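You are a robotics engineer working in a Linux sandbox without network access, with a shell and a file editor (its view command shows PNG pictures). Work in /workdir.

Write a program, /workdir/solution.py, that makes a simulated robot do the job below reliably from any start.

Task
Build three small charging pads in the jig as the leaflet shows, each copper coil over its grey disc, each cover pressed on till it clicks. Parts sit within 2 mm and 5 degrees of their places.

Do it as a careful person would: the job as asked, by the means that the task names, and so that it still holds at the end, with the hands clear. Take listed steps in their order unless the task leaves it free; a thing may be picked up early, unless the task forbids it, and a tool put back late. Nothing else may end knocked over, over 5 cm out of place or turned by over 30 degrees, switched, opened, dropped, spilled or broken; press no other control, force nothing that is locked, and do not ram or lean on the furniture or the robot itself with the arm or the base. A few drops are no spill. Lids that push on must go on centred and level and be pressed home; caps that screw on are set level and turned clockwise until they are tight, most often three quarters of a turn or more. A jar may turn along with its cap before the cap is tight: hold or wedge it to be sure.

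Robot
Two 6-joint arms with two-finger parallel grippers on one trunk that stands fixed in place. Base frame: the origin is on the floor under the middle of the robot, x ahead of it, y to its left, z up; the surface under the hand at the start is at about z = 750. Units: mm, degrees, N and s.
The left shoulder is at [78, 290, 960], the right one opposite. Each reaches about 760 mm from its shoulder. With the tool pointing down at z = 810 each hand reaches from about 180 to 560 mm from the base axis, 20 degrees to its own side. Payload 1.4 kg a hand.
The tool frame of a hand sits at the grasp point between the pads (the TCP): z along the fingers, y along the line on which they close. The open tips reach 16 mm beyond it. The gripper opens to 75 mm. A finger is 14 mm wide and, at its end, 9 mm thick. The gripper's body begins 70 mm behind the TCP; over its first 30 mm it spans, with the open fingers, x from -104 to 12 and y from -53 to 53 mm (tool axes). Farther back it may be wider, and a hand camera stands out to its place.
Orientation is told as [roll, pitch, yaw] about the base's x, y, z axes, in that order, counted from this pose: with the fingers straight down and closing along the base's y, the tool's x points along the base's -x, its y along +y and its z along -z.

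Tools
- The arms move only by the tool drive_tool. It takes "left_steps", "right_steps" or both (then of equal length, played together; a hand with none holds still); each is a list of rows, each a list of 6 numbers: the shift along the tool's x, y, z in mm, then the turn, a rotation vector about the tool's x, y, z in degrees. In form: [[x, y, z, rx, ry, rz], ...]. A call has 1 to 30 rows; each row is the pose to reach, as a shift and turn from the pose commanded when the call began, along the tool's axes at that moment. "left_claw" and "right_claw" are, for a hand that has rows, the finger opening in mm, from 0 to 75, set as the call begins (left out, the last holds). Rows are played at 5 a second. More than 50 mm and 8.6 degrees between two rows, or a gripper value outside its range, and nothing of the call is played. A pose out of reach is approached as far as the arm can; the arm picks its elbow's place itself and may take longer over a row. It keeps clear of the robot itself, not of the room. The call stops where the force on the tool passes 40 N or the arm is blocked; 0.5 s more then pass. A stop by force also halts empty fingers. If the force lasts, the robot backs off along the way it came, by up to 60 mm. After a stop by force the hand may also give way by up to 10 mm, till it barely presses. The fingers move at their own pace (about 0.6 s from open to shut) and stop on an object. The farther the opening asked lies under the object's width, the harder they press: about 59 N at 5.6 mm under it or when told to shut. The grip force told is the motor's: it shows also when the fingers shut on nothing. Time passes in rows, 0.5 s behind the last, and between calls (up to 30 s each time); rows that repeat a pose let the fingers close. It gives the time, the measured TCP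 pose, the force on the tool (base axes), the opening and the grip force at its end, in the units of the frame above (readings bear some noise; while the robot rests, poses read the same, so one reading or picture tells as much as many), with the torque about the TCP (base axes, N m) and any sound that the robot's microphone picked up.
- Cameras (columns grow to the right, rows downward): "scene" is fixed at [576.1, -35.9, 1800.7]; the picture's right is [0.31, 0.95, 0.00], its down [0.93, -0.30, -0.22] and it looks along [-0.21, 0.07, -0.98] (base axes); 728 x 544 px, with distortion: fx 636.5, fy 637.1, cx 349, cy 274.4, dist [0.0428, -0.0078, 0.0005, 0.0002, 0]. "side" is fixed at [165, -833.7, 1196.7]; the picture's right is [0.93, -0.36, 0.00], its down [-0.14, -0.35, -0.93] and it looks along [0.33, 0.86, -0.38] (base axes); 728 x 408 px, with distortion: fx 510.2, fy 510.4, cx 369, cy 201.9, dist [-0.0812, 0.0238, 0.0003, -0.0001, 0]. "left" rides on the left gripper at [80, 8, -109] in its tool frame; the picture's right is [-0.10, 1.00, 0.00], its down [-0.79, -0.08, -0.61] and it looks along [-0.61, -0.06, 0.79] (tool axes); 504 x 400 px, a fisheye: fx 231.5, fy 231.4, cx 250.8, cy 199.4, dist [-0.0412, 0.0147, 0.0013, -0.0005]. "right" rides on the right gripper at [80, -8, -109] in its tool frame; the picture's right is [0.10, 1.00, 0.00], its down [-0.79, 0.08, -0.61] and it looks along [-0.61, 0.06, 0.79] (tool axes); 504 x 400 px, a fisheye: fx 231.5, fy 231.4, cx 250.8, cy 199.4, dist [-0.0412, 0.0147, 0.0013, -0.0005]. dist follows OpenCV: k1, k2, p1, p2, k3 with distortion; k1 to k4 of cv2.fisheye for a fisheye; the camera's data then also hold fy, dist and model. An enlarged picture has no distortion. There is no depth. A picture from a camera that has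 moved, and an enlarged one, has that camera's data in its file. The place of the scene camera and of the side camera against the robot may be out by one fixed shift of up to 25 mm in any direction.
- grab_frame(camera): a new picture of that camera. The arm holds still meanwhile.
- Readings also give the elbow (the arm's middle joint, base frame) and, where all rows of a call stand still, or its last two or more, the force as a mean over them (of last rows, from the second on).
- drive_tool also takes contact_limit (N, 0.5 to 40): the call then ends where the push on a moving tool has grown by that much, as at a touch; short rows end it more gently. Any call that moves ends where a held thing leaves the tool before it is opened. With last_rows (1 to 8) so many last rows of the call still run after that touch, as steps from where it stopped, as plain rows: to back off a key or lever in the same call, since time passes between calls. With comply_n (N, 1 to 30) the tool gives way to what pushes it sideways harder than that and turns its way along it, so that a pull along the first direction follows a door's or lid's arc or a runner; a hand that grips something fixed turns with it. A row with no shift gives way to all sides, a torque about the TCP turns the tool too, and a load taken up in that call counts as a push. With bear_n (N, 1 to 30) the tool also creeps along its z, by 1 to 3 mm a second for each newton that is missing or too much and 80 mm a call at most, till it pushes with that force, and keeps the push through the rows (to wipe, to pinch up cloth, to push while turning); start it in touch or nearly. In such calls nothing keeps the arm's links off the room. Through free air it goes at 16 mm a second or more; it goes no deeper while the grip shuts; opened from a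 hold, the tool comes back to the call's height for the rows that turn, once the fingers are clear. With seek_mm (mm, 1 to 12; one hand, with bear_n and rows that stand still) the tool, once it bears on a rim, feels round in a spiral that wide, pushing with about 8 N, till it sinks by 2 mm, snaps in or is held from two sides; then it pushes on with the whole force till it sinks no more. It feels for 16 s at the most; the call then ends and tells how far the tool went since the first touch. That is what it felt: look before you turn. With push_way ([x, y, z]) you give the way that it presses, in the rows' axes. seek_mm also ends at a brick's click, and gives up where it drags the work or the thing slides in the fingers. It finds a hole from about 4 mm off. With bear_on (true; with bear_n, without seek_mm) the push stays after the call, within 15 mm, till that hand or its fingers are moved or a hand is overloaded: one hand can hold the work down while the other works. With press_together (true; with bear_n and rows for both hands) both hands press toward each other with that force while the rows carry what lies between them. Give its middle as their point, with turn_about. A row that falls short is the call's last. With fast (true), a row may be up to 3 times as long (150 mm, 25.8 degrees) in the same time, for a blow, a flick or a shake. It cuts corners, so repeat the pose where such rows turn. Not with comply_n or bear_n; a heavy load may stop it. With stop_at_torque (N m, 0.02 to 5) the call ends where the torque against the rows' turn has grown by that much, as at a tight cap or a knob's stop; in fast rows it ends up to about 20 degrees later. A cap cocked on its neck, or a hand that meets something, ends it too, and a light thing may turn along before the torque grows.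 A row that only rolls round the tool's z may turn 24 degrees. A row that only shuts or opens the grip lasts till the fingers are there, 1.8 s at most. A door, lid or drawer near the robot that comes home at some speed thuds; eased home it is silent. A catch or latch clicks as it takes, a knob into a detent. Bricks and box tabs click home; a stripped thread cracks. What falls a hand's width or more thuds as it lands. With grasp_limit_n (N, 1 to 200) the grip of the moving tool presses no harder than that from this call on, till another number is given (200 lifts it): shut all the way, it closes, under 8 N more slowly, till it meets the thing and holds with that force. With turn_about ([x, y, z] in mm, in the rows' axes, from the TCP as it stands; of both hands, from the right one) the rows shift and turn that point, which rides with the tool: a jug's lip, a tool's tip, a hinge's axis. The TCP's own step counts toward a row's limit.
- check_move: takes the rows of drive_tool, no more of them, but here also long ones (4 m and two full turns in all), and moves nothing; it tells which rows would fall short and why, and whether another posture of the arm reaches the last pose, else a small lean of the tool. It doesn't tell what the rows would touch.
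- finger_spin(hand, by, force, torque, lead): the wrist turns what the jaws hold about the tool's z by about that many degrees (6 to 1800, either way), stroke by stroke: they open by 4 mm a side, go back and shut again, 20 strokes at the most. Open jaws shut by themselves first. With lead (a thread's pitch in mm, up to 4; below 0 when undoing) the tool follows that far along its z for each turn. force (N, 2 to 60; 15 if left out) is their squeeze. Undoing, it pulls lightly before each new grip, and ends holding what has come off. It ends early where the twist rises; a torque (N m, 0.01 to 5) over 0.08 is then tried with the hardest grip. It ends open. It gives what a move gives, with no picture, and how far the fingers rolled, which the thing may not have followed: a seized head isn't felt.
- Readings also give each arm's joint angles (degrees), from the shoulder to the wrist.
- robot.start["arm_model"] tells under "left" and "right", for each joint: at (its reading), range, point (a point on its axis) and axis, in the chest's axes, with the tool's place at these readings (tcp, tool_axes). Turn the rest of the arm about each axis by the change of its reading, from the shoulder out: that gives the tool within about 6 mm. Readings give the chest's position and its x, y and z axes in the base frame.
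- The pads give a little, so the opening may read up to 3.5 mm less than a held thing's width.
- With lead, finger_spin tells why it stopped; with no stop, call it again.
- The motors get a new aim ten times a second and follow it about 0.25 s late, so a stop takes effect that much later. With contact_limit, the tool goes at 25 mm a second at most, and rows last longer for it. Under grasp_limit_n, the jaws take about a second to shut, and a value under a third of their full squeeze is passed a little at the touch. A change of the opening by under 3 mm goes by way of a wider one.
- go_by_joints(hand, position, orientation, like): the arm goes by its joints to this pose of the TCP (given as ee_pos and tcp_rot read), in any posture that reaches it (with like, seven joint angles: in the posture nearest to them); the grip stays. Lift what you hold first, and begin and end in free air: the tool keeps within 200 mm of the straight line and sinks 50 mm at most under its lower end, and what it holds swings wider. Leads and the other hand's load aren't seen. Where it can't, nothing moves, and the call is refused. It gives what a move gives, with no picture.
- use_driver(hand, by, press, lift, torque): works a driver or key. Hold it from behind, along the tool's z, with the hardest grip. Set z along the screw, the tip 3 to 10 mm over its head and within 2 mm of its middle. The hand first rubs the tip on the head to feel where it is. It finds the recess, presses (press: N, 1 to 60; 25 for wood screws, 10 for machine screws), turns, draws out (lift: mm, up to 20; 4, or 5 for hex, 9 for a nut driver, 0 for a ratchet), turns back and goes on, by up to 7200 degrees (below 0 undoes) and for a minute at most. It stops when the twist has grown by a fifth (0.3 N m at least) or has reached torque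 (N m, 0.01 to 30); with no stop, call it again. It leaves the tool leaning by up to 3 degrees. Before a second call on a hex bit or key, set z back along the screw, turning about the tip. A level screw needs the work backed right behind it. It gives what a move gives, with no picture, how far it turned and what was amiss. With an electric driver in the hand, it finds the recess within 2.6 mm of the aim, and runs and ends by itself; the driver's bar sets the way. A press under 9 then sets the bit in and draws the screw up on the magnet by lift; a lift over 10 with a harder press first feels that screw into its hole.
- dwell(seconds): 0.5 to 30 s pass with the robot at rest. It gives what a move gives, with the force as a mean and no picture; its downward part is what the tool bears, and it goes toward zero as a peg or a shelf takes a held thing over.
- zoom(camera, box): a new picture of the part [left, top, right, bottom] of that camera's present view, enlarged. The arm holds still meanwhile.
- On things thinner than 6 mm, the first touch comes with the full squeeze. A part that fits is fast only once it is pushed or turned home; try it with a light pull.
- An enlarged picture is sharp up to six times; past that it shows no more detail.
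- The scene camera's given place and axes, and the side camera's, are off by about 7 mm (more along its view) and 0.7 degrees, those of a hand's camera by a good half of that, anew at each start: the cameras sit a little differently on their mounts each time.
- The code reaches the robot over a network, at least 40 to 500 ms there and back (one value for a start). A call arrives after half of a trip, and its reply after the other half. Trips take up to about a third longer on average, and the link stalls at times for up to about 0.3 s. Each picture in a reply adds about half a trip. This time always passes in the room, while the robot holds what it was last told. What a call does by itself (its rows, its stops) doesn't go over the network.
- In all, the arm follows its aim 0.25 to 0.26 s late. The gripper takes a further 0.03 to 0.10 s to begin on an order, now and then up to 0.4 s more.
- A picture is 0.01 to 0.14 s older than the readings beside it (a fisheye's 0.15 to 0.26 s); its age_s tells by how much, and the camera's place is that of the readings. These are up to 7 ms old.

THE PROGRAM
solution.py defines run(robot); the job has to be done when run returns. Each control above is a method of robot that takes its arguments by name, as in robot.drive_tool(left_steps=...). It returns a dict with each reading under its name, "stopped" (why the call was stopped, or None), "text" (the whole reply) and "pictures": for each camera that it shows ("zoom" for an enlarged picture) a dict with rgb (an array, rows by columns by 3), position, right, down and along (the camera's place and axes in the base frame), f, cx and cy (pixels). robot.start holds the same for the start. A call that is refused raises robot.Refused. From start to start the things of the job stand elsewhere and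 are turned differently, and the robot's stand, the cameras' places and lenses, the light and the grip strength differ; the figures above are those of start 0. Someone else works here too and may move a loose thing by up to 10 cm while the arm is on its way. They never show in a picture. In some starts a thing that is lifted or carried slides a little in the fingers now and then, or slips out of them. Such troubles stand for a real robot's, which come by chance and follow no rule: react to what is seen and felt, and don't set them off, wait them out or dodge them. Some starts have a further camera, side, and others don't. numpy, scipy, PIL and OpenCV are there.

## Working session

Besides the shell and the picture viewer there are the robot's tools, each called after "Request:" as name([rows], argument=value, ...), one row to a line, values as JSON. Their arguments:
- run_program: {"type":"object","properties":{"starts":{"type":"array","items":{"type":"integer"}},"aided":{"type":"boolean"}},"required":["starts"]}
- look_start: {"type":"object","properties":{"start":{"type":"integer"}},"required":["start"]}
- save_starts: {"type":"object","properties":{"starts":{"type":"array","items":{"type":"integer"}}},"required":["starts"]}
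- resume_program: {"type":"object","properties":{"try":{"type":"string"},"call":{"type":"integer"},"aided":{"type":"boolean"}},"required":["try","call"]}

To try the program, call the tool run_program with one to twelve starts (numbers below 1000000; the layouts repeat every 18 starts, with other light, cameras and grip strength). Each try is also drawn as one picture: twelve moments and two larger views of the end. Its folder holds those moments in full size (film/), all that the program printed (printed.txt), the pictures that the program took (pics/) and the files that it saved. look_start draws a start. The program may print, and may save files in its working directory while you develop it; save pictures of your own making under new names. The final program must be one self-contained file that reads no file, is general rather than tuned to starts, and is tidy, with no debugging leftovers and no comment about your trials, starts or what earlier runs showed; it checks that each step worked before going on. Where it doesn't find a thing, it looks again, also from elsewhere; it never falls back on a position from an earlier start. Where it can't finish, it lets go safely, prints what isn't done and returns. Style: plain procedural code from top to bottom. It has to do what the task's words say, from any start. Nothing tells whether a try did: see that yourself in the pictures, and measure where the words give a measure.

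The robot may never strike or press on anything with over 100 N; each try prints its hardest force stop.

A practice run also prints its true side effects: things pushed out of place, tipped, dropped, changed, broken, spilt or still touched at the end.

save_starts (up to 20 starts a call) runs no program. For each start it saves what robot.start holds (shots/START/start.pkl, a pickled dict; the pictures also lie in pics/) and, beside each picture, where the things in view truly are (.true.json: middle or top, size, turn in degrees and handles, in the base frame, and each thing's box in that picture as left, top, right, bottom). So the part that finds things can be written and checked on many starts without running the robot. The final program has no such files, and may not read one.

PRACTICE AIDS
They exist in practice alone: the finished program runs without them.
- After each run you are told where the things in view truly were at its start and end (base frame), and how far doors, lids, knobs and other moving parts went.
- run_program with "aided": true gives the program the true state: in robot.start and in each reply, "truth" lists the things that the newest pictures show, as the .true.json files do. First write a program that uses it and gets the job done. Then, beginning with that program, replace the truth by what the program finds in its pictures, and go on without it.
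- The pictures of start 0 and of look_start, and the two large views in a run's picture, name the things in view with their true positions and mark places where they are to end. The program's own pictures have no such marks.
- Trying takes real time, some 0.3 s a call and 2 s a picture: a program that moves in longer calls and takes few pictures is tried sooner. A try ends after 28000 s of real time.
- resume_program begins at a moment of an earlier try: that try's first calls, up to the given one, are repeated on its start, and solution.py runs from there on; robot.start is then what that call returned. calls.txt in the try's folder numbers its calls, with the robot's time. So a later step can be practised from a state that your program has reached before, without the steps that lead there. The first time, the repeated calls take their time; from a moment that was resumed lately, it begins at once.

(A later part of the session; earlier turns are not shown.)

```bash
cd /workdir/dev; cat p3_arm.py
```

```text
# ---------------------------------------------------------------- kinematics

LEAST_ELBOW = 27.0
DEAD_BAND = np.array([0.38, 1.35, 0.6, 0.55, 0.75, 0.8])
WOBBLE = 0.42
SHOULDER = np.eye(6)[1]


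def make_arm(start, name):
    spec = start['arm_model'][name]
    chest = pose(start['chest position'], np.array(start['chest axes']).T)
    joints = [k for k, (low, high) in enumerate(spec['range']) if high > low]
    axes = np.array(spec['axis'])[joints] @ chest[:3, :3].T
    limits = np.array(spec['range'])[joints].T + [[5], [-5]]
    limits[0, 2] = LEAST_ELBOW
    return dict(name=name, side=1 if name == 'left' else -1, joints=joints, zero=np.array(spec['at'])[joints],
                points=apply(chest, np.array(spec['point'])[joints]), axes=axes / np.linalg.norm(axes, axis=1)[:, None],
                tool=chest @ pose(spec['tcp'], turn(turn_vector(np.array(spec['tool_axes']).T))), limits=limits,
                rests={(k, sense): [] for k in range(6) for sense in (1, -1)}, sense=np.zeros(6),
                mount=inv(read_pose(start, name)) @ cam_pose(start['pictures'][name]),
                sights=[], holds=None, parked=False, ready=False)


def read_pose(reply, name):
    return pose(reply[name + '_ee_pos'], tool_axes(reply[name + '_tcp_rot']))


def forward(arm, q):
    """The tool's pose as the motors tell it at joint angles q, and its Jacobian."""
    T, points, axes = np.eye(4), np.empty((6, 3)), np.empty((6, 3))
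    for k, (point, axis, angle) in enumerate(zip(arm['points'], arm['axes'], q - arm['zero'])):
        points[k], axes[k] = T[:3, :3] @ point + T[:3, 3], T[:3, :3] @ axis
        R = turn(axis * angle)
        T = T @ pose(point - R @ point, R)
    T = T @ arm['tool']
    return T, np.r_[np.radians(np.cross(axes, T[:3, 3] - points)).T, axes.T]


def solve(arm, T, q, limited=True):
    """Joint angles near q that come closest to the tool pose T, keeping its orientation first."""
    low, high = arm['limits'] if limited else (-360, 360)
    weight = np.array([1, 1, 3, 15, 15, 15.0])
    q = np.clip(q, low, high)
    for _ in range(40):
        A, J = forward(arm, q)
        e, J = gap(A, T) * weight, J * weight[:, None]
        for _ in range(3):
            d = np.linalg.solve(J.T @ J + 1e-3 * np.eye(6), J.T @ e)
            stuck = ((q <= low) & (d < 0)) | ((q >= high) & (d > 0))
            if not stuck.any():
                break
            J[:, stuck] = 0
        before, q = q, np.clip(q + d * min(1, 20 / (np.abs(d).max() + 1e-9)), low, high)
        if np.abs(q - before).max() < 2e-3:
            break
    return q


# ---------------------------------------------------------------- where the hand truly is
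# Each look tells how far the hand lies from its reading. A Gaussian process over joint and base offsets
# carries these sights over to other postures.

def error_basis(arm, q):
    T, J = forward(arm, q)
    B = np.eye(6)
    B[:3, 3:] = np.radians(np.cross(np.eye(3), T[:3, 3] - (400, 0, RESTING))).T
    return np.c_[J, B]


def error_spread(apart, age):
    """Covariance of the twelve offsets between two looks, so many degrees and so many looks apart."""
    steady = np.array([4, 4, 4, 4, 4, 4, 20, 20, 8, 0.3, 0.3, 1.0])
    by_posture = np.array([0.3, 0.4, 0.4, 0.4, 0.4, 0.4, 1.5, 1.5, 1.5, 0.1, 0.1, 0.1])
    passing = np.array([0.2, 0.1, 0.1, 0.15, 0.25, 0.2, 0.6, 0.6, 0.6, 0.1, 0.1, 0.1])
    return (steady ** 2 + by_posture ** 2 * np.exp(-0.5 * (apart[..., None] / 30) ** 2)
            + passing ** 2 * np.exp(-age[..., None] / 3))


def learn_error(arm, T):
    """Takes in that the tool truly is at T now."""
    sights = arm['sights']
    sights.append((arm['q'], error_basis(arm, arm['q']), gap(forward(arm, arm['q'])[0], T)))
    if len(sights) > 60:
        Q = np.array([s[0] for s in sights])
        apart = np.linalg.norm(Q[:, None] - Q, axis=2) + np.tril(np.full((len(Q), len(Q)), 1e3))
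        del sights[apart[:-8].min(1).argmin()]
    Q, F, E = (np.array(column) for column in zip(*sights))
    n = np.arange(len(Q))
    spread = error_spread(np.linalg.norm(Q[:, None] - Q, axis=2), np.abs(n[:, None] - n))
    K = np.einsum('iak,ijk,jbk->iajb', F, spread, F, optimize=True).reshape(E.size, E.size)
    K += np.diag(np.tile([0.005, 0.005, 0.005, 0.002, 0.002, 0.002], len(Q)))
    arm['pulls'] = Q, np.einsum('iak,ia->ik', F, np.linalg.solve(K, E.ravel()).reshape(E.shape))


def arm_error(arm, q):
    if not arm['sights']:
        return np.zeros(6)
    Q, pulls = arm['pulls']
    spread = error_spread(np.linalg.norm(Q - q, axis=1), np.arange(len(Q))[::-1])
    return error_basis(arm, q) @ (spread * pulls).sum(0)


def hand_pose(arm, q=None):
    q = arm['q'] if q is None else q
    return nudged(forward(arm, q)[0], arm_error(arm, q))


def joints_for(arm, T, q):
    """Joint readings near q at which the tool truly is at T."""
    for _ in range(6):
        before, q = q, solve(arm, nudged(T, -arm_error(arm, q)), q)
        if np.abs(q - before).max() < 0.05:
            break
    return q


def posture(arm, T):
    """Joint readings with the elbow up for the true tool pose T, and how far they fall short of it."""
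    way = T[:2, 3] - arm['points'][0, :2]
    q = joints_for(arm, T, np.array([-np.degrees(np.arctan2(way[1], way[0])), 40, 80, 55, 90, 0]))
    e = gap(hand_pose(arm, q), T)
    return q, np.linalg.norm(e[:3]) + 5 * np.linalg.norm(e[3:])


# ---------------------------------------------------------------- moving

def listen(cell, reply):
    """Counts the clicks that a reply tells of."""
    cell['snaps'] += any('heard' in line and 'snap' in line for line in reply.get('text', '').splitlines())
    [print('SOUND', line[:150]) for line in reply.get('text', '').splitlines() if any(w in line.lower() for w in ('sound', 'click', 'hear', 'thud', 'snap'))]  #D
    return reply


def take_readings(cell, reply):
    for arm in cell['arms']:
        name = arm['name']
        arm['q'] = solve(arm, read_pose(reply, name), np.array(reply[name + '_joint angles'])[arm['joints']], False)
        arm['width'] = reply[name + '_gripper_width']
        arm['force'] = np.array(reply[name + '_contact_force'])  #D
        if arm['holds'] and arm['width'] < arm['slip width']:
            print('NOTE slipped', arm['holds']['kind'], arm['width'], reply['time'], hand_pose(arm)[:3, 3])  #D
            arm['holds'].update(T=hand_pose(arm) @ arm['grip'], lost=True)
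            arm['holds'] = None
    cell['time'] = reply['time']  #D
    return listen(cell, reply)


def jump(cell, arm, q):
    """Goes by the joints, which also makes the commanded pose known."""
    arm['aim'] = forward(arm, q + (lags(arm, q, 1) + lags(arm, q, -1)) / 2)[0]
    like = np.zeros(7)
    like[arm['joints']] = q
    try:
        take_readings(cell, cell['robot'].go_by_joints(hand=arm['name'], position=arm['aim'][:3, 3].tolist(),
                                                       orientation=tool_angles(arm['aim']).tolist(), like=like.tolist()))
    except cell['robot'].Refused:
        print('NOTE jump refused')  #D
        arm['aim'] = forward(arm, arm['q'])[0]
    print('   jump miss', arm['q'] - q)  #D


def play(cell, arm, aims, claw=None, **options):
    """Commands the tool through the poses aims, in as many rows and calls as that takes."""
    path = [arm['aim']]
    for T in aims:
        start, d = path[-1], gap(path[-1], T)
        n = int(max(np.linalg.norm(d[:3]) / 48, np.linalg.norm(d[3:]) / 8.2)) + 1
        path += [nudged(start, d * k / n) for k in range(1, n + 1)]
    if claw is not None:
        options[arm['name'] + '_claw'] = float(np.clip(claw, 0, 75))
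    for first in range(1, len(path), 30):
        rows = [gap(np.eye(4), inv(arm['aim']) @ T).tolist() for T in path[first:first + 30]]
        reply = take_readings(cell, cell['robot'].drive_tool(**{arm['name'] + '_steps': rows}, **options))
        arm['aim'] = path[first + len(rows) - 1]
        pickle.dump(dict(name=arm['name'], aim=solve(arm, arm['aim'], arm['q'], False), q=arm['q'], J=forward(arm, arm['q'])[1], w=np.r_[arm['force'], reply[arm['name'] + '_torque']], opt=options, stopped=reply['stopped'], text=reply['text'], held=bool(arm['holds'])), open('moves.pkl', 'ab'))  #D
        [print('REACH', line[:150]) for line in reply['text'].splitlines() if 'out of reach' in line.lower()]  #D
        if reply['stopped']:
            print('STOPPED', reply['stopped'])  #D
            jump(cell, arm, arm['q'])
            break
    return reply


def lags(arm, q, sense):
    """How far behind its aim each joint comes to rest near q when it runs in the direction sense."""
    out = sense * DEAD_BAND
    for k in range(6):
        if arm['rests'][k, sense]:
            Q, lag, trust = (np.array(column[::-1]) for column in zip(*arm['rests'][k, sense][-60:]))
            near, age = np.exp(-0.5 * ((Q - q)[:, :3] ** 2).sum(1) / 10 ** 2), np.arange(len(Q))
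            weight = trust * (0.02 + near * (0.15 + 0.6 ** age))
            out[k] = (weight @ lag + 0.05 * out[k]) / (weight.sum() + 0.05)
    return out


def follow(cell, arm, path, claw=None, push=False):
    """Leads the joints along a path of readings, aiming ahead of each by its lag.

    The wrist's aim wobbles inside its dead band, which keeps the robot's own pose solver from resting early.
    At the end the aim goes to the middle of the dead band, where nothing creeps, unless the hand is to push.
    """
    start = before = arm['q']
    ahead, behind = lags(arm, path[-1], 1), lags(arm, path[-1], -1)
    middle, band = (ahead + behind) / 2, (ahead - behind) / 2
    sense, aims = np.zeros(6), []
    for q in path:
        moves = np.abs(q - before) > 0.03
        sense, before = np.where(moves, np.sign(q - before), sense), np.where(moves, q, before)
        aims.append(q + middle + band * sense)
    rows = np.array([(start + middle + aims[0]) / 2] + aims + aims[-1:] * 3)
    rows[::-1, 5] += WOBBLE * ((-1.0) ** np.arange(len(rows)) * (sense[5] or 1) - sense[5])
    if not push:
        rows = np.vstack([rows, path[-1] + middle + np.r_[0.5 * (band * sense)[:5], -WOBBLE * (sense[5] or 1)], path[-1] + middle])
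    stopped = play(cell, arm, [forward(arm, q)[0] for q in rows], claw)['stopped']
    arm['parked'], arm['sense'] = False, np.where(sense, sense, arm['sense'])
    for k in np.flatnonzero(sense * (not stopped and not push)):
        stuck = abs(arm['q'][k] - start[k]) < min(0.08, 0.5 * abs(path[-1][k] - start[k]))
        lag = sense[k] * np.clip(sense[k] * (aims[-1][k] - arm['q'][k]) + 0.15 * stuck, 0, 2.5 * DEAD_BAND[k])
        arm['rests'][k, sense[k]].append((arm['q'], lag, 0.3 if len(path) > 6 else 1.0))
    print('   move %.1fs' % cell['time'], 'dq', path[-1] - start, 'miss', arm['q'] - path[-1], gap(forward(arm, path[-1])[0], forward(arm, arm['q'])[0])[:3]) if cell.get('loud') else 0  #D
    pickle.dump(dict(name=arm['name'], start=start, goal=path[-1], q=arm['q'], aim=aims[-1], sense=sense, n=len(path), push=push, last=path[-1] - ([start] + path)[-2]), open('follows.pkl', 'ab'))  #D
    return not stopped


def straight(arm, q, T, step):
    """Joint readings that take the tool from where it is at q to the true pose T in a line."""
    here = hand_pose(arm, q)
    d, path = gap(here, T), [q]
    n = int(max(np.linalg.norm(d[:3]) / step, np.linalg.norm(d[3:]) * 4 / step)) + 1
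    for k in range(1, n + 1):
        path.append(joints_for(arm, nudged(here, d * k / n), path[-1]))
    return path[1:]


def move(cell, arm, T, claw=None, step=6.0, push=False):
    return follow(cell, arm, straight(arm, arm['q'], T, step), claw, push)


def tip_gap(A, B):
    """Shift and turn of the fingertips from tool pose A to B: along the hand's heading, across it and up."""
    tip = pose((0, 0, 15))
    return (gap(A @ tip, B @ tip).reshape(2, 3) @ turn((0, 0, yaw_of(B)))).ravel()


def miss(arm, q, T, hover=0):
    """The way from joint angles q to the true pose T, or to the place hover above T on the shoulder's arc."""
    error = tip_gap(hand_pose(arm, q), T)
    if hover:
        arc = tip_gap(hand_pose(arm, q + SHOULDER), T) - error
        error[:2] -= error[2] * arc[:2] / arc[2]
        error[2] += hover
    return error


def adjust(cell, arm, T, tolerance, hover=0, push=False):
    """A short move toward the true pose T by as few joints as will do, since each one lands a little off."""
    q, tolerance = arm['q'], np.array(tolerance)
    error = miss(arm, q, T, hover) / tolerance
    J = np.array([error - miss(arm, q + d, T, hover) / tolerance for d in np.eye(6)]).T
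    options = []
    for used in itertools.product((0, 1), repeat=6):
        d = np.linalg.solve((J * used).T @ (J * used) + 0.01 * np.eye(6), (J * used).T @ error)
        d = np.clip(q + d, *(arm['limits'] + [[-3], [3]])) - q
        scatter = np.where(d * arm['sense'] > 0, 0.08, 0.14) * used
        options.append((((error - J @ d) ** 2).sum() + ((J * scatter) ** 2).sum() + 100 * (not any(used)), d))
    d = min(options, key=lambda o: o[0])[1]
    n = int(np.linalg.norm(J[:3] @ d * tolerance[:3]) / 3) + 1
    return follow(cell, arm, [q + d * k / n for k in range(1, n + 1)], push=push)


def swing(cell, arm, rise, push=False):
    """Raises or lowers the hand by the shoulder alone, whose arc no lag of any joint can bend."""
    q, n = arm['q'], int(abs(rise) / 2.5) + 1
    d = SHOULDER * rise / (forward(arm, q)[1][2] @ SHOULDER)
    return follow(cell, arm, [q + d * k / n for k in range(1, n + 1)], push=push)


def travel(cell, arm, T, claw=None):
    """Rises clear of the things on the table and swings over to the true pose T."""
    here, goal = hand_pose(arm), posture(arm, T)[0]
    low = max(here[2, 3], min(T[2, 3], RESTING + 60))
    path = [arm['q']] + straight(arm, arm['q'], raised(here, low - here[2, 3]), 12)
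    start = path[-1]
    d = gap(hand_pose(arm, start), T)
    n = int(max(np.linalg.norm(d[:3]) / 35, np.linalg.norm(d[3:]) / 7)) + 2
    for t in np.sin(np.arange(1, n + 1) / n * np.pi / 2):
        q = start + (goal - start) * t
        A = hand_pose(arm, q)
        path.append(joints_for(arm, raised(A, low + (T[2, 3] - low) * t - A[2, 3]), q))
    return follow(cell, arm, path[1:], claw)


def set_claw(cell, arm, width, **options):
    return play(cell, arm, [arm['aim']] * 2, width, **options)


def rest_pose(arm):
    return pose((260, 450 * arm['side'], 960), POINTING_DOWN)


def park(cell, arm):
    if not arm['parked']:
        travel(cell, arm, raised(hand_pose(arm), max(0, RESTING + 90 - hand_pose(arm)[2, 3])))
        travel(cell, arm, rest_pose(arm))
        arm['parked'] = True


# ---------------------------------------------------------------- looking with a hand

WIDE_VIEW, FINGER_VIEW = [110, 10, 390, 290], [172, 110, 332, 270]


def snap(cell, arm, box):
    reply = listen(cell, cell['robot'].zoom(camera=arm['name'], box=box))
    TRUTH(cell, reply)  #D
    return dict(reply['pictures']['zoom'])


def TRUTH(cell, reply):  #D
    things = reply.get('truth') or []  #D
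    things = things.get('things', []) if isinstance(things, dict) else things  #D
    if not cell.get('told'): cell['told'] = True; print('truth form', list(reply), str(reply.get('truth'))[:600])  #D
    try:  #D
        known = cell.setdefault('true', set())  #D
        for t in things:  #D
            key = (t['name'], *t['centre'], t.get('tilt', 0))  #D
            if key not in known and cell.get('n', 0) > 3: print('      true', t['name'], [round(v) for v in t['centre']], 'yaw', t['yaw'], 'tilt', t.get('tilt'))  #D
            known.add(key)  #D
    except Exception as e: print('truth error', e)  #D


def fingers(arm, models, T):
    return [dict(model=models[s], T=T @ pose((0, s * (arm['width'] / 2 + 0.17), 0)), sigma=np.zeros(6)) for s in (1, -1)]


def calibrate_mount(cell, arm):
    """Finds where the hand's camera sits from the outlines of the fingers at two openings."""
    bodies = []
    for width in (35, 75):
        set_claw(cell, arm, width)
        pic = snap(cell, arm, FINGER_VIEW)
        bodies += [dict(b, pics=[pic]) for b in fingers(arm, FINGER_OUTLINES, np.eye(4))]
    fits = [fit(None, nudged(arm['mount'], np.r_[shift, 0, 0, 0]), (5, 5, 5, 0.3, 0.3, 0.3), bodies, (16, 10, 6, 4, 2, 1))
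            for shift in ((0, 0, 0), (3, 3, 0), (-3, -3, 0))]
    mount, bodies = max(fits, key=lambda f: overall_match(f[1]))
    print('mount', arm['name'], gap(arm['mount'], mount), np.array([overall_match(f[1]) for f in fits]))  #D
    [DBG(cell, 'mount', b['pics'], mount, [c for c in bodies if c['pics'][0] is b['pics'][0]]) for b in bodies[::2]]  #D
    if overall_match(bodies) > 0.35:
        arm['mount'] = mount
    return overall_match(bodies) > 0.35


def hand_bulk(arm, T):
    return fingers(arm, FINGER_BULKS, T) + [dict(model=PALM, T=T, sigma=np.zeros(6))]


def see_grip(arm, pics):
    """Finds how the part sits in the fingers now, searching wider where it has slid or turned."""
    part, before = arm['holds'], arm['grip']

    def between_pads(T):
        return np.linalg.norm(gap(before, T)[:3]) < 10 and abs(gap(before, T)[1]) < 3

    body = dict(model=part['model'], T=before, sigma=np.array([2, 1, 2, 3, 4, 3.0]))
    bulk = hand_bulk(arm, np.eye(4))
    fits = refit(pics, arm['mount'], body, bulk, allowed=between_pads)
    if not fits or fits[0]['match'] < 0.9 * arm['grip match']:
        turns = [(0, a, 0) for a in range(-32, 33, 8)]
        if part['kind'] == 'cover':
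            square_up = np.degrees(np.cross(before[:3, 1], (0, np.sign(before[1, 1]), 0)))
            turns += [square_up * (a, 0, b) for a in (0, 0.5, 1) for b in (0, 0.5, 1)]
        starts = [nudged(before, np.r_[0, 0, 0, d]) for d in turns]
        fits = refit(pics, arm['mount'], body, bulk, starts, 8, between_pads, level=arm['mount'][:3, 2])
    part['match'] = fits[0]['match'] if fits else 0
    d = gap(before, fits[0]['T']) if fits else np.full(6, 99.)  #D
    print('  NOTE grip changed', d, '%.2f %.2f' % (part['match'], arm['grip match'])) if np.abs(d[:3]).max() > 2 or np.abs(d[3:]).max() > 3 else 0  #D
    if part['match'] > 0.3:
        arm['grip'], arm['grip match'] = fits[0]['T'], max(part['match'], 0.97 * min(arm['grip match'], 0.6))


def locate(arm, pics, world, degrees):
    """The camera's pose and the bodies of world as they best match the pictures, and whether these agree."""
    def scene_from(C):
        T, held = C @ inv(arm['mount']), arm['holds']
        riding = hand_bulk(arm, T) + ([dict(model=held['model'], T=T @ arm['grip'], sigma=np.zeros(6))] if held else [])
        return world + [dict(b, held=True) for b in riding]

    expected, fits = hand_pose(arm) @ arm['mount'], []
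    for reach in (degrees, 2 * degrees + 3):
        cameras = likely_cameras(pics[0], expected, scene_from(expected), reach) if reach else []
        spread = np.repeat([3 + 1.5 * reach, 0.8 + 0.3 * reach], 3)
        for C in cameras + [expected] * (not fits):
            fits.append(fit(pics[:1], C, spread, scene_from(C), (8, 5, 3, 1.5, 1) if reach else (6, 3, 1.5, 1)))
        C, bodies = max(fits, key=lambda f: overall_match(f[1]))
        wide = overall_match(bodies)
        if wide > 0.5:
            break
    if len(pics) > 1:
        C, bodies = fit(pics, C, spread, scene_from(C), (5, 3, 2, 1.5, 1), bodies)
    arm['wide'] = wide  #D
    return C, bodies, overall_match(bodies) > wide - 0.09


def look(cell, arm, degrees=0, loose=None, close=True, veil=None):
    """Matches the map to the hand's pictures and updates the hand's true pose, the map and the grip.

    degrees is how far the view may be from the expected one; loose is a body and how far it may have moved;
    veil is a body that only hides others. A stretched arm sways after a move, so it is given time to calm down.
    """
    hand = hand_pose(arm)
    things = [b for b in cell['bodies'] if not b.get('lost') and b is not arm['holds']
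              and np.linalg.norm(b['T'][:2, 3] - hand[:2, 3]) < (400 if 'slots' in b else 230)]
    world = [dict(b, sigma=np.array(loose[1]) if loose and b is loose[0] else b['sigma']) for b in things]
    if veil:
        world.append(dict(model=dict(veil['model'], W=0 * veil['model']['W']), T=veil['T'], sigma=np.zeros(6)))
    for pause in (0.5 * (arm['q'][2] < 60), 1):
        time.sleep(pause)
        pics = [snap(cell, arm, box) for box in [WIDE_VIEW] + [FINGER_VIEW] * bool(close or arm['holds'])]
        if arm['holds']:
            see_grip(arm, pics)
        C, bodies, agree = locate(arm, pics, world, degrees)
        if agree:
            break
        print('  NOTE swaying %.2f %.2f elbow %.0f' % (arm['wide'], overall_match(bodies), arm['q'][2]))  #D
    T = C @ inv(arm['mount'])
    good = overall_match(bodies) > 0.3 and (len(arm['sights']) < 3 or np.linalg.norm(gap(hand, T)[:3]) < 25)
    print('  look %d %s %.2f' % (cell.get('n', 0), arm['name'][0], overall_match(bodies)), '%.2f' % arm['wide'], 'off', gap(hand, T), ' '.join('%s:%.2f/%d' % (b.get('kind', 'held')[:2], b['match'], b['seen']) for b in bodies if b['seen'] > 15))  #D
    DBG(cell, '%.2f' % overall_match(bodies), pics, C, bodies)  #D
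    arm['view'] = pics, C if good else hand @ arm['mount']
    if not good:
        return False
    learn_error(arm, T)
    for thing, b in zip(things, bodies):
        thing['seen'], thing['match'] = b['seen'], b['match']
        if b['match'] > 0.3:
            least = (0.3, 0.3, 0.3, 0.3, 0.3, 0.05 if 'slots' in thing else 0.3)
            thing['T'], thing['sigma'] = b['T'], np.where(thing['sigma'] > 0, np.maximum(b['left'], least), 0)
            if 'nest' in thing:
                thing['T'] = nudged(thing['nest'], np.clip(gap(thing['nest'], b['T']), -1.2, 1.2))
    return True


def apart_from_others(cell, part):
    """A test of whether a pose is clear of the other parts that could be taken for this one."""
    others = [b['T'][:2, 3] for b in cell['bodies']
              if b is not part and not b.get('lost') and (b['kind'] == part['kind'] or b.get('stocked'))]
    return lambda T: np.linalg.norm(T[:2, 3] - np.reshape(others, (-1, 2)), axis=1).min(initial=99) > 14


def inspect(cell, arm, part, reach, starts=None):
    """Looks how a part lies that may be tilted and up to reach from where it is taken to be, or from the starts."""
    part['lost'] = True
    look(cell, arm, 2, veil=None if starts else part)
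    pics, C = arm['view']
    body = dict(part, sigma=np.array(STRAY_SIGMA if starts else (2, 2, 2, 4, 4, 2.0)))
    fits = refit(pics, C, body, hand_bulk(arm, C @ inv(arm['mount'])), starts or tilted(part['T'], [10]), reach,
                 apart_from_others(cell, part), 10 if starts else 5)
    print('  inspect', np.array([b['score'] for b in fits]), gap(part['T'], fits[0]['T']) if fits else '')  #D
    DBG(cell, 'inspect', pics, C, fits[:1])  #D
    if fits and fits[0]['score'] > (0.35 if starts else 0.3):
        part.update(T=fits[0]['T'], sigma=np.array([1, 1, 1, 2, 2, 1.0]), lost=False)
    return not part['lost']


def DBG(cell, text, pics, C, bodies):  #D
    n = cell['n'] = cell.get('n', 0) + 1  #D
    keep = [{k: (b[k] if k != 'model' else next((name for name, m in MODELS.items() if m is b[k]), None)) for k in ('model', 'T', 'sigma', 'held', 'match', 'seen') if k in b} for b in bodies]  #D
    views = [dict(pic={k: v for k, v in pic.items() if isinstance(k, str) and k not in ('slopes', 'rgb')}, jpg=cv2.imencode('.png', pic['rgb'])[1], marks=[(outline(pic, C, b, bodies)[1].astype(np.float32), bool(b.get('held'))) for b in bodies]) for pic in pics]  #D
    pickle.dump(dict(views=views, C=C, bodies=keep, text=text), open('look%03d.pkl' % (n - 1), 'wb'))  #D


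def wake(cell, arm):
    """Parks the other arm and, the first time, finds out where this one's hand and camera truly are."""
    for other in cell['arms']:
        if other is not arm:
            park(cell, other)
    jig = cell['jig']['T']
    for x, y, z in ((70, 80, 130), (30, 100, 150), (100, 40, 140)):
        if not arm['ready']:
            travel(cell, arm, pose(apply(jig, (x, y * arm['side'], z)), POINTING_DOWN))
            arm['ready'] = calibrate_mount(cell, arm) and look(cell, arm, 14, close=False)
    return arm['ready']
```

```bash
cd /workdir/dev; cat p2_vis.py; cat x2.py; cat build.sh; cat lg.sh
```

```text
# ---------------------------------------------------------------- matching models to pictures
# A body is a dict with a model, its pose T and sigma, how far T may be off (0 where it is fixed).

def cam_pose(pic):
    R = np.array([pic['right'], pic['down'], pic['along']], float).T
    return pose(pic['position'], turn(turn_vector(R)))


def pixels(pic, Q):
    """Pixels of points given in the camera's frame."""
    z = np.maximum(Q[..., 2], 1.0)
    return np.stack([pic['cx'] + pic['f'] * Q[..., 0] / z, pic['cy'] + pic['f'] * Q[..., 1] / z], -1)


def sample(img, U):
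    U = np.asarray(U, np.float32)
    return cv2.remap(img, U[..., 0].copy(), U[..., 1].copy(), cv2.INTER_LINEAR, borderMode=cv2.BORDER_REPLICATE)


def without_windings(img):
    """The picture with its copper evened out, so that no winding passes for a coil's rim."""
    copper = np.float32(img[..., 0] - img[..., 1] > 0.2 * img[..., 0] + 4)
    copper = cv2.erode(cv2.dilate(copper, np.ones((5, 5))), np.ones((7, 7)))
    even = cv2.GaussianBlur(img * copper[..., None], (0, 0), 3) / (cv2.GaussianBlur(copper, (0, 0), 3)[..., None] + 1e-6)
    return np.where(copper[..., None], even, img)


def slopes(pic):
    if 'slopes' not in pic:
        img = cv2.GaussianBlur(np.sqrt(without_windings(pic['rgb'].astype(np.float32)) + 10) * 20, (0, 0), 0.8)
        pic['slopes'] = cv2.Scharr(img, -1, 1, 0) / 32, cv2.Scharr(img, -1, 0, 1) / 32
    return pic['slopes']


def hidden(body, eye, P):
    """Which points P lie behind the body's solids as seen from eye."""
    m, back = body['model'], inv(body['T'])
    P, eye = apply(back, P), apply(back, eye)
    V = eye - P
    V /= np.linalg.norm(V, axis=1, keepdims=True)
    to_ball = m['balls'][:, None, :3] - P
    along, radius = (to_ball * V).sum(2), m['balls'][:, 3:]
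    passes = (along > -radius) & ((to_ball ** 2).sum(2) - along ** 2 < radius ** 2)
    out = np.zeros(len(P), bool)
    for k in np.flatnonzero(passes.any(1)):
        near, planes = passes[k], m['solids'][k]['planes']
        rate = V[near] @ planes[:, :3].T
        t = (planes[:, 3] - 0.02 - P[near] @ planes[:, :3].T) / np.where(np.abs(rate) < 1e-9, 1e-9, rate)
        ends = np.array([np.where(rate <= -1e-9, t, 0.1).max(1).clip(0.1), np.where(rate > -1e-9, t, 1e9).min(1)])
        blocked = ends[0] < ends[1]
        for x, y, r in m['solids'][k]['holes']:
            blocked &= np.linalg.norm(P[near, :2] + ends[..., None] * V[near, :2] - (x, y), axis=2).max(0) > r
        out[near] |= blocked
    return out


def outline(pic, C, body, others):
    """The body's edge points that show from camera pose C: places, pixels, outward normals, weights, tones."""
    m = body['model']
    B = inv(C) @ body['T']
    V = inv(B)[:3, 3] - m['P']
    V /= np.linalg.norm(V, axis=1, keepdims=True)
    f1, f2 = (V * m['N1']).sum(1), (V * m['N2']).sum(1)
    crease = (m['N1'] * m['N2']).sum(1) < 0.8
    Q = apply(B, m['P'])
    U = pixels(pic, Q)
    keep = ((f1 * f2 < 0) | (crease & (f1 > 0.08) & (f2 > 0.08))) & (Q[:, 2] > 20) & (m['W'] > 0)
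    keep &= (U > 3).all(1) & (U < np.array(pic['rgb'].shape[1::-1]) - 4).all(1) & (Q[:, 2] < pic['f'] * 1.1)
    i = np.flatnonzero(keep)
    P = apply(body['T'], m['P'])
    for other in others:
        if len(i):
            i = i[~hidden(other, C[:3, 3], P[i])]
    T = pixels(pic, Q[i] + 0.1 * m['D'][i] @ B[:3, :3].T) - U[i]
    size = np.linalg.norm(T, axis=1) + 1e-9
    N = np.c_[-T[:, 1], T[:, 0]] / size[:, None]
    rim = (f1 * f2 < 0)[i, None]
    N1, N2 = m['N1'][i], m['N2'][i]
    drop = np.round(N1[:, 2:] - N2[:, 2:])
    out = np.where(rim, N1 + N2, (N2 - N1) * np.where(drop < 0, -1, 1))
    N[((pixels(pic, Q[i] + 0.1 * out @ B[:3, :3].T) - U[i]) * N).sum(1) < 0] *= -1
    return P[i], U[i], N, m['W'][i] * np.minimum(1, size * 10 / 3), np.where(rim, m['tone'][i], np.abs(drop))


def edge_peaks(pic, U, N, tone, reach, keep=4):
    """Offsets along the normals N of the strongest picture edges near U, and their strengths (0 to 1)."""
    s = np.arange(-reach, reach + 1, dtype=np.float32)
    T = np.c_[N[:, 1], -N[:, 0]]
    X = U[:, None] + s[None, :, None] * N[:, None]
    gx, gy = (sum(sample(g, X + k * T[:, None]) for k in (-1.5, 0, 1.5)) / 3 for g in slopes(pic))
    across = gx * N[:, None, :1] + gy * N[:, None, 1:]
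    g = np.sqrt((across ** 2).mean(2))
    wrong = (across * tone[:, None]).sum(2)[:, 1:-1] > 0
    skew = np.sqrt(((gx * T[:, None, :1] + gy * T[:, None, 1:]) ** 2).mean(2))
    a, b, c = g[:, :-2], g[:, 1:-1], g[:, 2:]
    clear = np.maximum(b - 1.5 * skew[:, 1:-1] - 0.5, 0)
    power = np.where((b > a) & (b >= c) & ~wrong, clear / (clear + 4), 0)
    at = s[1:-1] + 0.5 * (a - c) / np.minimum(a - 2 * b + c, -1e-6) * (power > 0)
    best = np.argsort(-power * np.exp(-0.3 * (s[1:-1] / reach) ** 2), 1)[:, :keep]
    return np.take_along_axis(at, best, 1), np.take_along_axis(power, best, 1)


def fit(pics, C, cam_sigma, bodies, widths, guess=None, hiders=()):
    """Moves the camera pose C and copies of the bodies till their edges lie on the picture's edges.

    A body marked held rides with the camera, and one may bring its own pics. Returns the camera pose and the
    copies, each with seen (how much edge is in view), match (0 to 1) and left (the sigma that remains).
    """
    start, bodies, C0 = bodies, [dict(b, seen=0.0, match=0.0, left=b['sigma']) for b in bodies], C
    sigma = np.concatenate([cam_sigma] + [b['sigma'] for b in bodies]).astype(float)
    free = np.flatnonzero(sigma > 0)
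    x, left = np.zeros(len(sigma)), np.zeros(len(sigma))
    if guess:
        bodies = [dict(b, T=other['T']) for b, other in zip(bodies, guess)]
        x[6:] = np.concatenate([gap(a['T'], b['T']) for a, b in zip(start, bodies)]) * (sigma[6:] > 0)
    for width in widths:
        rows = []
        for k, b, view in [(k, b, view) for k, b in enumerate(bodies) for view in b.get('pics', pics)]:
            P, U, N, weight, tone = outline(view, C, b, [*bodies, *hiders])
            if len(P):
                Q = apply(inv(C), P)
                G = np.c_[N, -(N * Q[:, :2]).sum(1) / Q[:, 2]] * (view['f'] / Q[:, 2:]) @ C[:3, :3].T
                J = np.zeros((len(P), len(sigma)))
                J[:, 6 + 6 * k:12 + 6 * k] = np.c_[G, np.radians(np.cross(P - b['T'][:3, 3], G))]
                if not b.get('held'):
                    J[:, :6] = -np.c_[G, np.radians(np.cross(P - C[:3, 3], G))]
                at, power = edge_peaks(view, U, N, tone, int(2.5 * width + 2))
                rows.append((J[:, free], at, power, weight, np.full(len(P), k)))
        if not rows:
            break
        J, at, power, weight, owner = (np.concatenate(r) for r in zip(*rows))
        d = np.zeros(len(free))
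        for w in np.geomspace(width, max(0.8, width / 2), 6):
            pull = power * np.exp(-0.5 * ((at - (J @ d)[:, None]) / w) ** 2)
            trust = weight * pull.sum(1) / (pull.sum(1) + 0.3) / (3 * w * w)
            aim = (pull * at).sum(1) / (pull.sum(1) + 1e-9)
            H = (J.T * trust) @ J + np.diag(sigma[free] ** -2.0)
            d = np.linalg.solve(H, J.T @ (trust * aim) - x[free] / sigma[free] ** 2)
        x[free] += d
        left[free] = np.sqrt(np.diag(np.linalg.inv(H)))
        C = nudged(C0, x[:6])
        hit = (power * np.exp(-0.5 * ((at - (J @ d)[:, None]) / 1.2) ** 2)).max(1)
        for k, b in enumerate(bodies):
            own = slice(6 + 6 * k, 12 + 6 * k)
            b['T'] = (C @ inv(C0) if b.get('held') else np.eye(4)) @ nudged(start[k]['T'], x[own])
            b['left'] = left[own].copy()
            b['seen'] = weight[owner == k].sum()
            b['match'] = (weight * hit)[owner == k].sum() / (b['seen'] + 1e-9)
    return C, bodies


def overall_match(bodies):
    bodies = [b for b in bodies if not b.get('held')]
    return sum(b['match'] * b['seen'] for b in bodies) / (sum(b['seen'] for b in bodies) + 10)


def edge_maps(pic, cell):
    """Edge strength on a grid of cell pixels: 16 directions in which the picture darkens, then 8 of either sign."""
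    if ('maps', cell) not in pic:
        gx, gy = (g @ np.float32([0.7, 0.15, 0.15]) for g in slopes(pic))
        size = np.hypot(gx, gy) + 1e-6
        g = np.maximum(size - 1, 0)
        g /= g + 5
        maps = []
        for a in np.arange(16) * np.pi / 8:
            along = np.maximum(-(gx * np.float32(np.cos(a)) + gy * np.float32(np.sin(a))) / size, 0)
            maps.append(cv2.dilate(g * along ** 12, np.ones((cell + 1, cell + 1), np.uint8)))
        maps += [np.maximum(maps[k], maps[k + 8]) for k in range(8)]
        maps = np.array([cv2.GaussianBlur(m, (0, 0), 0.5 * cell)[::cell, ::cell] for m in maps])
        pic['maps', cell] = maps - maps.mean((1, 2), keepdims=True)
    return pic['maps', cell]


def probes(pic, C, bodies, others, count):
    """An even choice of the edge points that show, and the edge map that belongs to each."""
    P, _, N, W, tone = (np.concatenate(r) for r in zip(*(outline(pic, C, b, others) for b in bodies)))
    if len(P) == 0:
        return P, np.zeros(0, int)
    pick = np.unique(np.searchsorted(np.cumsum(W), np.linspace(0, W.sum() * 0.999, count)))
    bins = np.round(np.arctan2(N[:, 1], N[:, 0]) * 8 / np.pi).astype(int)
    return P[pick], np.where(tone[:, 0] == 0, 16 + bins % 8, (bins + 8 * (tone[:, 0] < 0)) % 16)[pick]


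def best_shifts(pic, cell, U, bins, reach):
    """Shifts in pixels, up to reach, at which the points U fall on edges, as (score, shift)."""
    maps = edge_maps(pic, cell)
    ru, rv = np.ceil(np.array(reach) / cell).astype(int)
    score = np.zeros((2 * rv + 1, 2 * ru + 1), np.float32)
    for k, (u, v) in zip(bins, np.round(U / cell).astype(int) - (ru, rv)):
        patch = maps[k, max(v, 0):max(v + 2 * rv + 1, 0), max(u, 0):max(u + 2 * ru + 1, 0)]
        score[max(-v, 0):, max(-u, 0):][:patch.shape[0], :patch.shape[1]] += patch
    top = (score == cv2.dilate(score, np.ones((3, 3), np.uint8))) & (score > max(0.55 * score.max(), 0))
    return [(score[v, u] / len(U), np.array([u - ru, v - rv]) * cell) for v, u in zip(*np.nonzero(top))]


def distinct(found, apart, count):
    """The best few of (score, place, value) whose places differ."""
    kept = []
    for item in sorted(found, key=lambda f: -f[0]):
        if len(kept) < count and all(np.abs(item[1] - other[1]).sum() > apart for other in kept):
            kept.append(item)
    return [value for _, _, value in kept]


def likely_cameras(pic, C, bodies, degrees, count=3):
    """Camera poses within about so many degrees of C from which the bodies' edges fall on the picture's."""
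    P, bins = probes(pic, C, [b for b in bodies if not b.get('held')], bodies, 350)
    if len(P) < 10:
        return []
    mid = P[np.argsort(np.linalg.norm(P - C[:3, 3], axis=1))[:len(P) * 2 // 3]].mean(0)
    ray = mid - C[:3, 3]
    reach = np.radians(degrees) * pic['f'] * 1.2
    steps = np.linspace(-1, 1, 3 if degrees < 9 else 5) * degrees
    found = []
    for roll, closer in itertools.product(0.5 * steps, 0.008 * steps):
        K = nudged(C, np.r_[closer * ray, roll * ray / np.linalg.norm(ray)])
        for score, shift in best_shifts(pic, 4, pixels(pic, apply(inv(K), P)), bins, (reach, reach)):
            found.append((score, shift, (K, shift)))
    out = []
    for K, shift in distinct(found, 5, count):
        q = apply(inv(K), mid)
        way = K[:3, :2] @ shift * q[2] / pic['f']
        swing = np.cross(mid + way - K[:3, 3], mid - K[:3, 3]) / (q @ q)
        out.append(nudged(K, np.r_[-0.5 * way, 0.5 * np.degrees(swing)]))
    return out


def refit(pics, C, body, hiders, starts=(), reach=0, allowed=None, count=5, level=UP):
    """Fits of one body, best first: from where it is taken to be and from places around the poses starts.

    These places lie up to reach away, across the direction level. Poses seen edge-on or not allowed are left out.
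    """
    def sound(T):
        ray = C[:3, 3] - T[:3, 3]
        return ray @ T[:3, 2] > 0.22 * np.linalg.norm(ray) and (not allowed or allowed(T))

    pic, found = pics[0], []
    for T in starts:
        moved, q = dict(body, T=T), apply(inv(C), T[:3, 3])
        P, bins = probes(pic, C, [moved], hiders + [moved], 150)
        if len(P) > 20:
            for score, shift in best_shifts(pic, 2, pixels(pic, apply(inv(C), P)), bins, [reach * pic['f'] / q[2]] * 2):
                ray = C[:3, :3] @ (q + np.r_[shift * q[2] / pic['f'], 0])
                place = pose(C[:3, 3] + ray * ((T[:3, 3] - C[:3, 3]) @ level) / (ray @ level), T[:3, :3])
                if sound(place):
                    found.append((score, np.r_[place[:3, 3], 12 * T[:3, :2].ravel()], place))
    fits = [fit(pics, C, np.zeros(6), [dict(body, T=T)], (6, 4, 2.5, 1.5, 1, 1), hiders=hiders)[1][0]
            for T in [body['T']] + distinct(found, 3, count)]
    for b in fits:
        b['score'] = b['match'] * b['seen'] / (b['seen'] + 10) + 0.03 * (b is fits[0])
    return sorted((b for b in fits if sound(b['T'])), key=lambda b: -b['score'])


# ---------------------------------------------------------------- the view from above

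AREA_X, AREA_Y, SCALE = (190, 750), (-540, 540), 1.5
TRAY_SIGMA, PART_SIGMA, STRAY_SIGMA = (2, 2, 0, 0, 0, 0.4), (2, 2, 0, 0, 0, 1.0), (3, 3, 3, 6, 6, 4.0)


def overhead(robot):
    """One straight-down picture of the work area, put together from enlarged views of the scene camera."""
    scene = robot.start['pictures']['scene']
    eye, size = np.array(scene['position'], float), np.array(scene['rgb'].shape[1::-1])
    top = dict(position=eye, right=(0, 1, 0), down=(1, 0, 0), along=(0, 0, -1), f=SCALE * (eye[2] - RESTING),
               cx=SCALE * (eye[1] - AREA_Y[0]), cy=SCALE * (eye[0] - AREA_X[0]))
    x, y = np.meshgrid(np.arange(*AREA_X, 1 / SCALE), np.arange(*AREA_Y, 1 / SCALE), indexing='ij')
    P = np.stack([x, y, np.full_like(x, RESTING)], -1)
    total, weight = np.zeros(P.shape, np.float32), np.full(x.shape + (1,), 1e-6, np.float32)
    for strip in np.array_split(P[::20, ::20], 2, 0):
        for patch in np.array_split(strip, 3, 1):
            U = pixels(scene, apply(inv(cam_pose(scene)), patch.reshape(-1, 3)))
            half = np.minimum((np.ptp(U, axis=0) + 24) / size, 1).max() * size / 2
            mid = np.clip((U.min(0) + U.max(0)) / 2, half, size - half)
            pic = robot.zoom(camera='scene', box=np.r_[mid - half, mid + half].tolist())['pictures']['zoom']
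            U = pixels(pic, apply(inv(cam_pose(pic)), P))
            inside = np.minimum(U, np.array(pic['rgb'].shape[1::-1]) - 1 - U).min(2, keepdims=True).clip(0) ** 3
            total += sample(pic['rgb'], U) * inside
            weight += inside
    return dict(top, rgb=(total / weight).astype(np.uint8))


def likely_poses(top, C, stock, yaws, count, z=RESTING):
    """Where on the table a group of (kind, pose in the group) may lie, best first."""
    x, found = np.mean(AREA_X), []
    for y, yaw in itertools.product((-300, 0, 300), yaws):
        bodies = [dict(model=MODELS[kind], T=flat(x, y, z, yaw) @ T) for kind, T in stock]
        P, bins = probes(top, C, bodies, bodies, 60 + 60 * min(len(stock), 4))
        reach = np.array([170, np.ptp(AREA_X) / 2]) * SCALE
        for score, shift in best_shifts(top, 3, pixels(top, apply(inv(C), P)), bins, reach):
            way = C[:3, :2] @ shift * (C[2, 3] - z) / top['f']
            found.append((score, way + (x, y, 0), flat(*(way + (x, y, z)), yaw)))
    return distinct(found, 12, count)


def find_fixture(top, C, kind, stock, known):
    """The best fit of a fixture and its parts, away from the known bodies: the camera's pose and the new bodies."""
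    group = [(kind, np.eye(4))] + stock
    yaws = np.arange(-20, 21, 2) if 'rack' in kind else np.arange(-9, 10, 1.5)
    fits = []
    places = [T for T in likely_poses(top, C, group, yaws, 8) if all(np.linalg.norm((b['T'] - T)[:2, 3]) > 60 for b in known)]
    for T in places[:3]:
        bodies = [dict(kind=k, model=MODELS[k], T=T @ slot, sigma=np.zeros(6)) for k, slot in group]
        K, bodies = fit([top], C, (10, 10, 2 if known else 20, 0, 0, 2), bodies, (6, 4, 3, 2, 1))
        level = raised(C, K[2, 3] - C[2, 3])
        fits.append((level, [dict(b, T=level @ inv(K) @ b['T']) for b in bodies]))
    return max(fits, key=lambda f: overall_match(f[1]), default=(C, []))


def colours(top, C, part):
    """The colours that the picture shows within the part's outline."""
    P = part['model']['P'][::3] * (0.72, 0.72, 1)
    return np.log(sample(top['rgb'], pixels(top, apply(inv(C) @ part['T'], P))[None])[0] + 25.0)


def from_above(top, C, part, allowed, reach):
    """Places at any turn, within reach of where the part last was, that show its shape and colour, best first."""
    yaws, tilts = ([0], [25, 42]) if part['kind'] in ROUND else (range(0, 360, 8), [])
    starts = [S for yaw in yaws for S in tilted(flat(*part['T'][:2, 3], TABLE + 12, yaw), tilts)]

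    def likeness(T):
        return np.exp(-(np.median(np.abs(colours(top, C, dict(part, T=T)) - part['colours']), axis=0).max() / 0.6) ** 2)

    fits = refit([top], C, dict(part, sigma=np.array(STRAY_SIGMA)), [], starts, reach, lambda T: allowed(T) and likeness(T) > 0.3, 16)
    found = [(b['score'] * likeness(b['T']), b['T'][:2, 3], b['T']) for b in fits]
    print('  above', [('%.2f %.2f' % (b['score'], likeness(b['T'])), b['T'][:2, 3].round().tolist(), round(tilt_of(b['T']))) for b in distinct([(f[0], f[1], b) for f, b in zip(found, fits)], 20, 4)])  #D
    return distinct([f for f in found if f[0] > 0.2], 20, 3)


def survey(robot):
    """The fixtures and parts as bodies, and the scene camera's pose; no bodies where a fixture is not found."""
    top = overhead(robot)
    C, bodies = cam_pose(top), []
    pickle.dump({k: v for k, v in top.items() if isinstance(k, str)}, open('top.pkl', 'wb'))  #D
    for kind, stock in STOCK:
        C, group = find_fixture(top, C, kind, stock, bodies)
        print('survey', kind, '%.2f' % overall_match(group), group[0]['T'][:3, 3], '%.1f' % yaw_of(group[0]['T']), C[:3, 3], np.array([b['match'] for b in group]))  #D
        if overall_match(group) < 0.25:
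            return [], C
        group[0]['slots'] = stock
        group[0]['T'] = raised(group[0]['T'], 2 * (kind == 'jig'))
        group[0]['sigma'] = np.zeros(6) if kind == 'jig' else np.array(TRAY_SIGMA)
        for part in group[1:]:
            part.update(sigma=np.array(PART_SIGMA), tray=group[0], stocked=True, colours=colours(top, C, part))
        bodies += group
    return bodies, C


def follow_tray(top, C, tray, bodies):
    """Moves a tray and the parts still on it in the map, if the picture shows it somewhere else."""
    group = [tray] + [b for b in bodies if b.get('tray') is tray and b['stocked']]
    stock = [(b['kind'], inv(tray['T']) @ b['T']) for b in group[1:]]
    found = find_fixture(top, C, tray['kind'], stock, [b for b in bodies if 'slots' in b and b is not tray])[1]
    if overall_match(found) > 0.35:
        d = gap(tray['T'], found[0]['T'])
        print('  tray', tray['kind'], '%.2f' % overall_match(found), d)  #D
        if 5 < np.hypot(d[0], d[1]) + 2 * abs(d[5]) < 200:
            for old, new in zip(group, found):
                old['T'] = flat(*new['T'][:2, 3], old['T'][2, 3], yaw_of(new['T']))
                old['sigma'] = np.array(TRAY_SIGMA if old is tray else PART_SIGMA)




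def turn_cover(cell, cover, depth=5):
    arm = cell['arms'][int(cover['T'][1, 3] < 0)]
    way = cover['T'][:2, 3] - arm['points'][0, :2]
    off = (np.degrees(np.arctan2(way[1], way[0])) - yaw_of(cover['T'])) % 180
    hold = dict(x=0, z=9.8, width=68, tips=9.8, upper=99)
    skew = off - 30 if off > 60 else None
    G = flat(0, 0, 0, 180 * 0) @ grip_pose(hold, 35, 58, 0)
    if np.dot((cover['T'] @ G)[:2, 2], way) < 0:
        G = flat(0, 0, 0, 180) @ G
    def goal(height=0, angle=0):
        return raised(cover['T'] @ flat(0, 0, 0, angle) @ G, height)
    print('== turn', off, posture(arm, goal(0)), posture(arm, goal(0, 60)), has_room(cell, goal(0)), has_room(cell, goal(0, 60)))
    travel(cell, arm, goal(45), 68)
    look(cell, arm, 4, (cover, (3, 3, 0, 0, 0, 3)), close=False)
    move(cell, arm, goal(12), step=12); look(cell, arm, 1.5)
    servo(cell, arm, goal, (1.5, 1.5, 2, 1, 2, 3), 5)
    swing(cell, arm, miss(arm, arm['q'], goal())[2] - depth, push=True)
    print('force', arm['force'])
    look(cell, arm, 1.5)
    path = [arm['q']]
    for a in range(0, 61, 3):
        path.append(joints_for(arm, goal(-depth, a), path[-1]))
    follow(cell, arm, path[1:], push=True)
    print('force', arm['force'])
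    cover['T'] = cover['T'] @ flat(0, 0, 0, 60)
    swing(cell, arm, 25)
    inspect(cell, arm, cover, 12, [cover['T'] @ flat(0, 0, 0, a) for a in range(-64, 9, 8)])
    print('after', cover['T'][:3, 3], yaw_of(cover['T']), tilt_of(cover['T']))


def joint_test(cell, arm):
    rng = np.random.default_rng(1)
    for r, pitch in ((520, 0), (545, 0), (565, 0), (470, 0), (380, 0)):
        T = pose((60 + r, -300, 850), POINTING_DOWN)
        travel(cell, arm, T)
        q0 = arm['q']
        for k in range(14):
            q = arm['q']
            d = (q0 + rng.normal(0, [0.2, 0.6, 0.8, 0.8, 0.5, 0.6]) - q) * (rng.random(6) < 0.6)
            sense = np.sign(d)
            aim = q + d + DEAD_BAND * sense
            like = np.zeros(7); like[arm['joints']] = aim
            A = forward(arm, aim)[0]; t = cell['time']
            take_readings(cell, cell['robot'].go_by_joints(hand=arm['name'], position=A[:3, 3].tolist(), orientation=tool_angles(A).tolist(), like=like.tolist()))
            q1, t1 = arm['q'], cell['time']; arm['aim'] = A
            if k % 2:
                take_readings(cell, cell['robot'].dwell(seconds=2))
            print('J', r, '%.0f %.1fs' % (q0[2], t1 - t), 'd', d, 'lag', aim - q1, 'creep', arm['q'] - q1)
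            pickle.dump(dict(r=r, q=q, d=d, aim=aim, q1=q1, q2=arm['q']), open('jt.pkl', 'ab'))


def run(robot):
    cell = dict(robot=robot, arms=[make_arm(robot.start, name) for name in ('left', 'right')], pads=[{}, {}, {}], snaps=0, loud=True, cap=1e9, shift=1e3)
    take_readings(cell, robot.start)
    map_table(cell)
    arm = cell['arms'][1]
    wake(cell, arm)
    cover = max([b for b in cell['bodies'] if b['kind'] == 'cover'], key=lambda b: b['T'][0, 3])
    turn_cover(cell, cover)
    joint_test(cell, arm)
    park(cell, arm)
#!/bin/bash
cd /workdir/dev
if [ "$1" = final ]; then cat p1_geo.py p2_vis.py p3_arm.py p4_job.py | grep -v '  #D$' | python -c "
import sys,re
s=re.sub(r'\n{4,}','\n\n\n',sys.stdin.read()); print(s.rstrip())" > ../solution.py
else cat p1_geo.py p2_vis.py p3_arm.py p4_job.py > ../solution.py; fi
cd .. && python -c "import solution" && wc -l solution.py
#!/bin/bash
# lg.sh RUN : short summary ; lg.sh RUN pattern n [width] : n lines from pattern
f=/workdir/runs/$1/log.txt; [ -f $f ] || f=$(ls -d /workdir/runs/$1*/ | head -1)log.txt
if [ -z "$2" ]; then awk '/look /{l=$2} /^==|down|placed|closed|grip vs|STOP|SOUND|press|FAIL|NOTE/{print l,$0}' $f; else grep -m1 -A$3 -- "$2" $f; fi | sed -E 's/ +/ /g; s/\[ /[/g; s/ \]/]/g; s/(\.[0-9])[0-9]+/\1/g' | cut -c1-${4:-120}
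```

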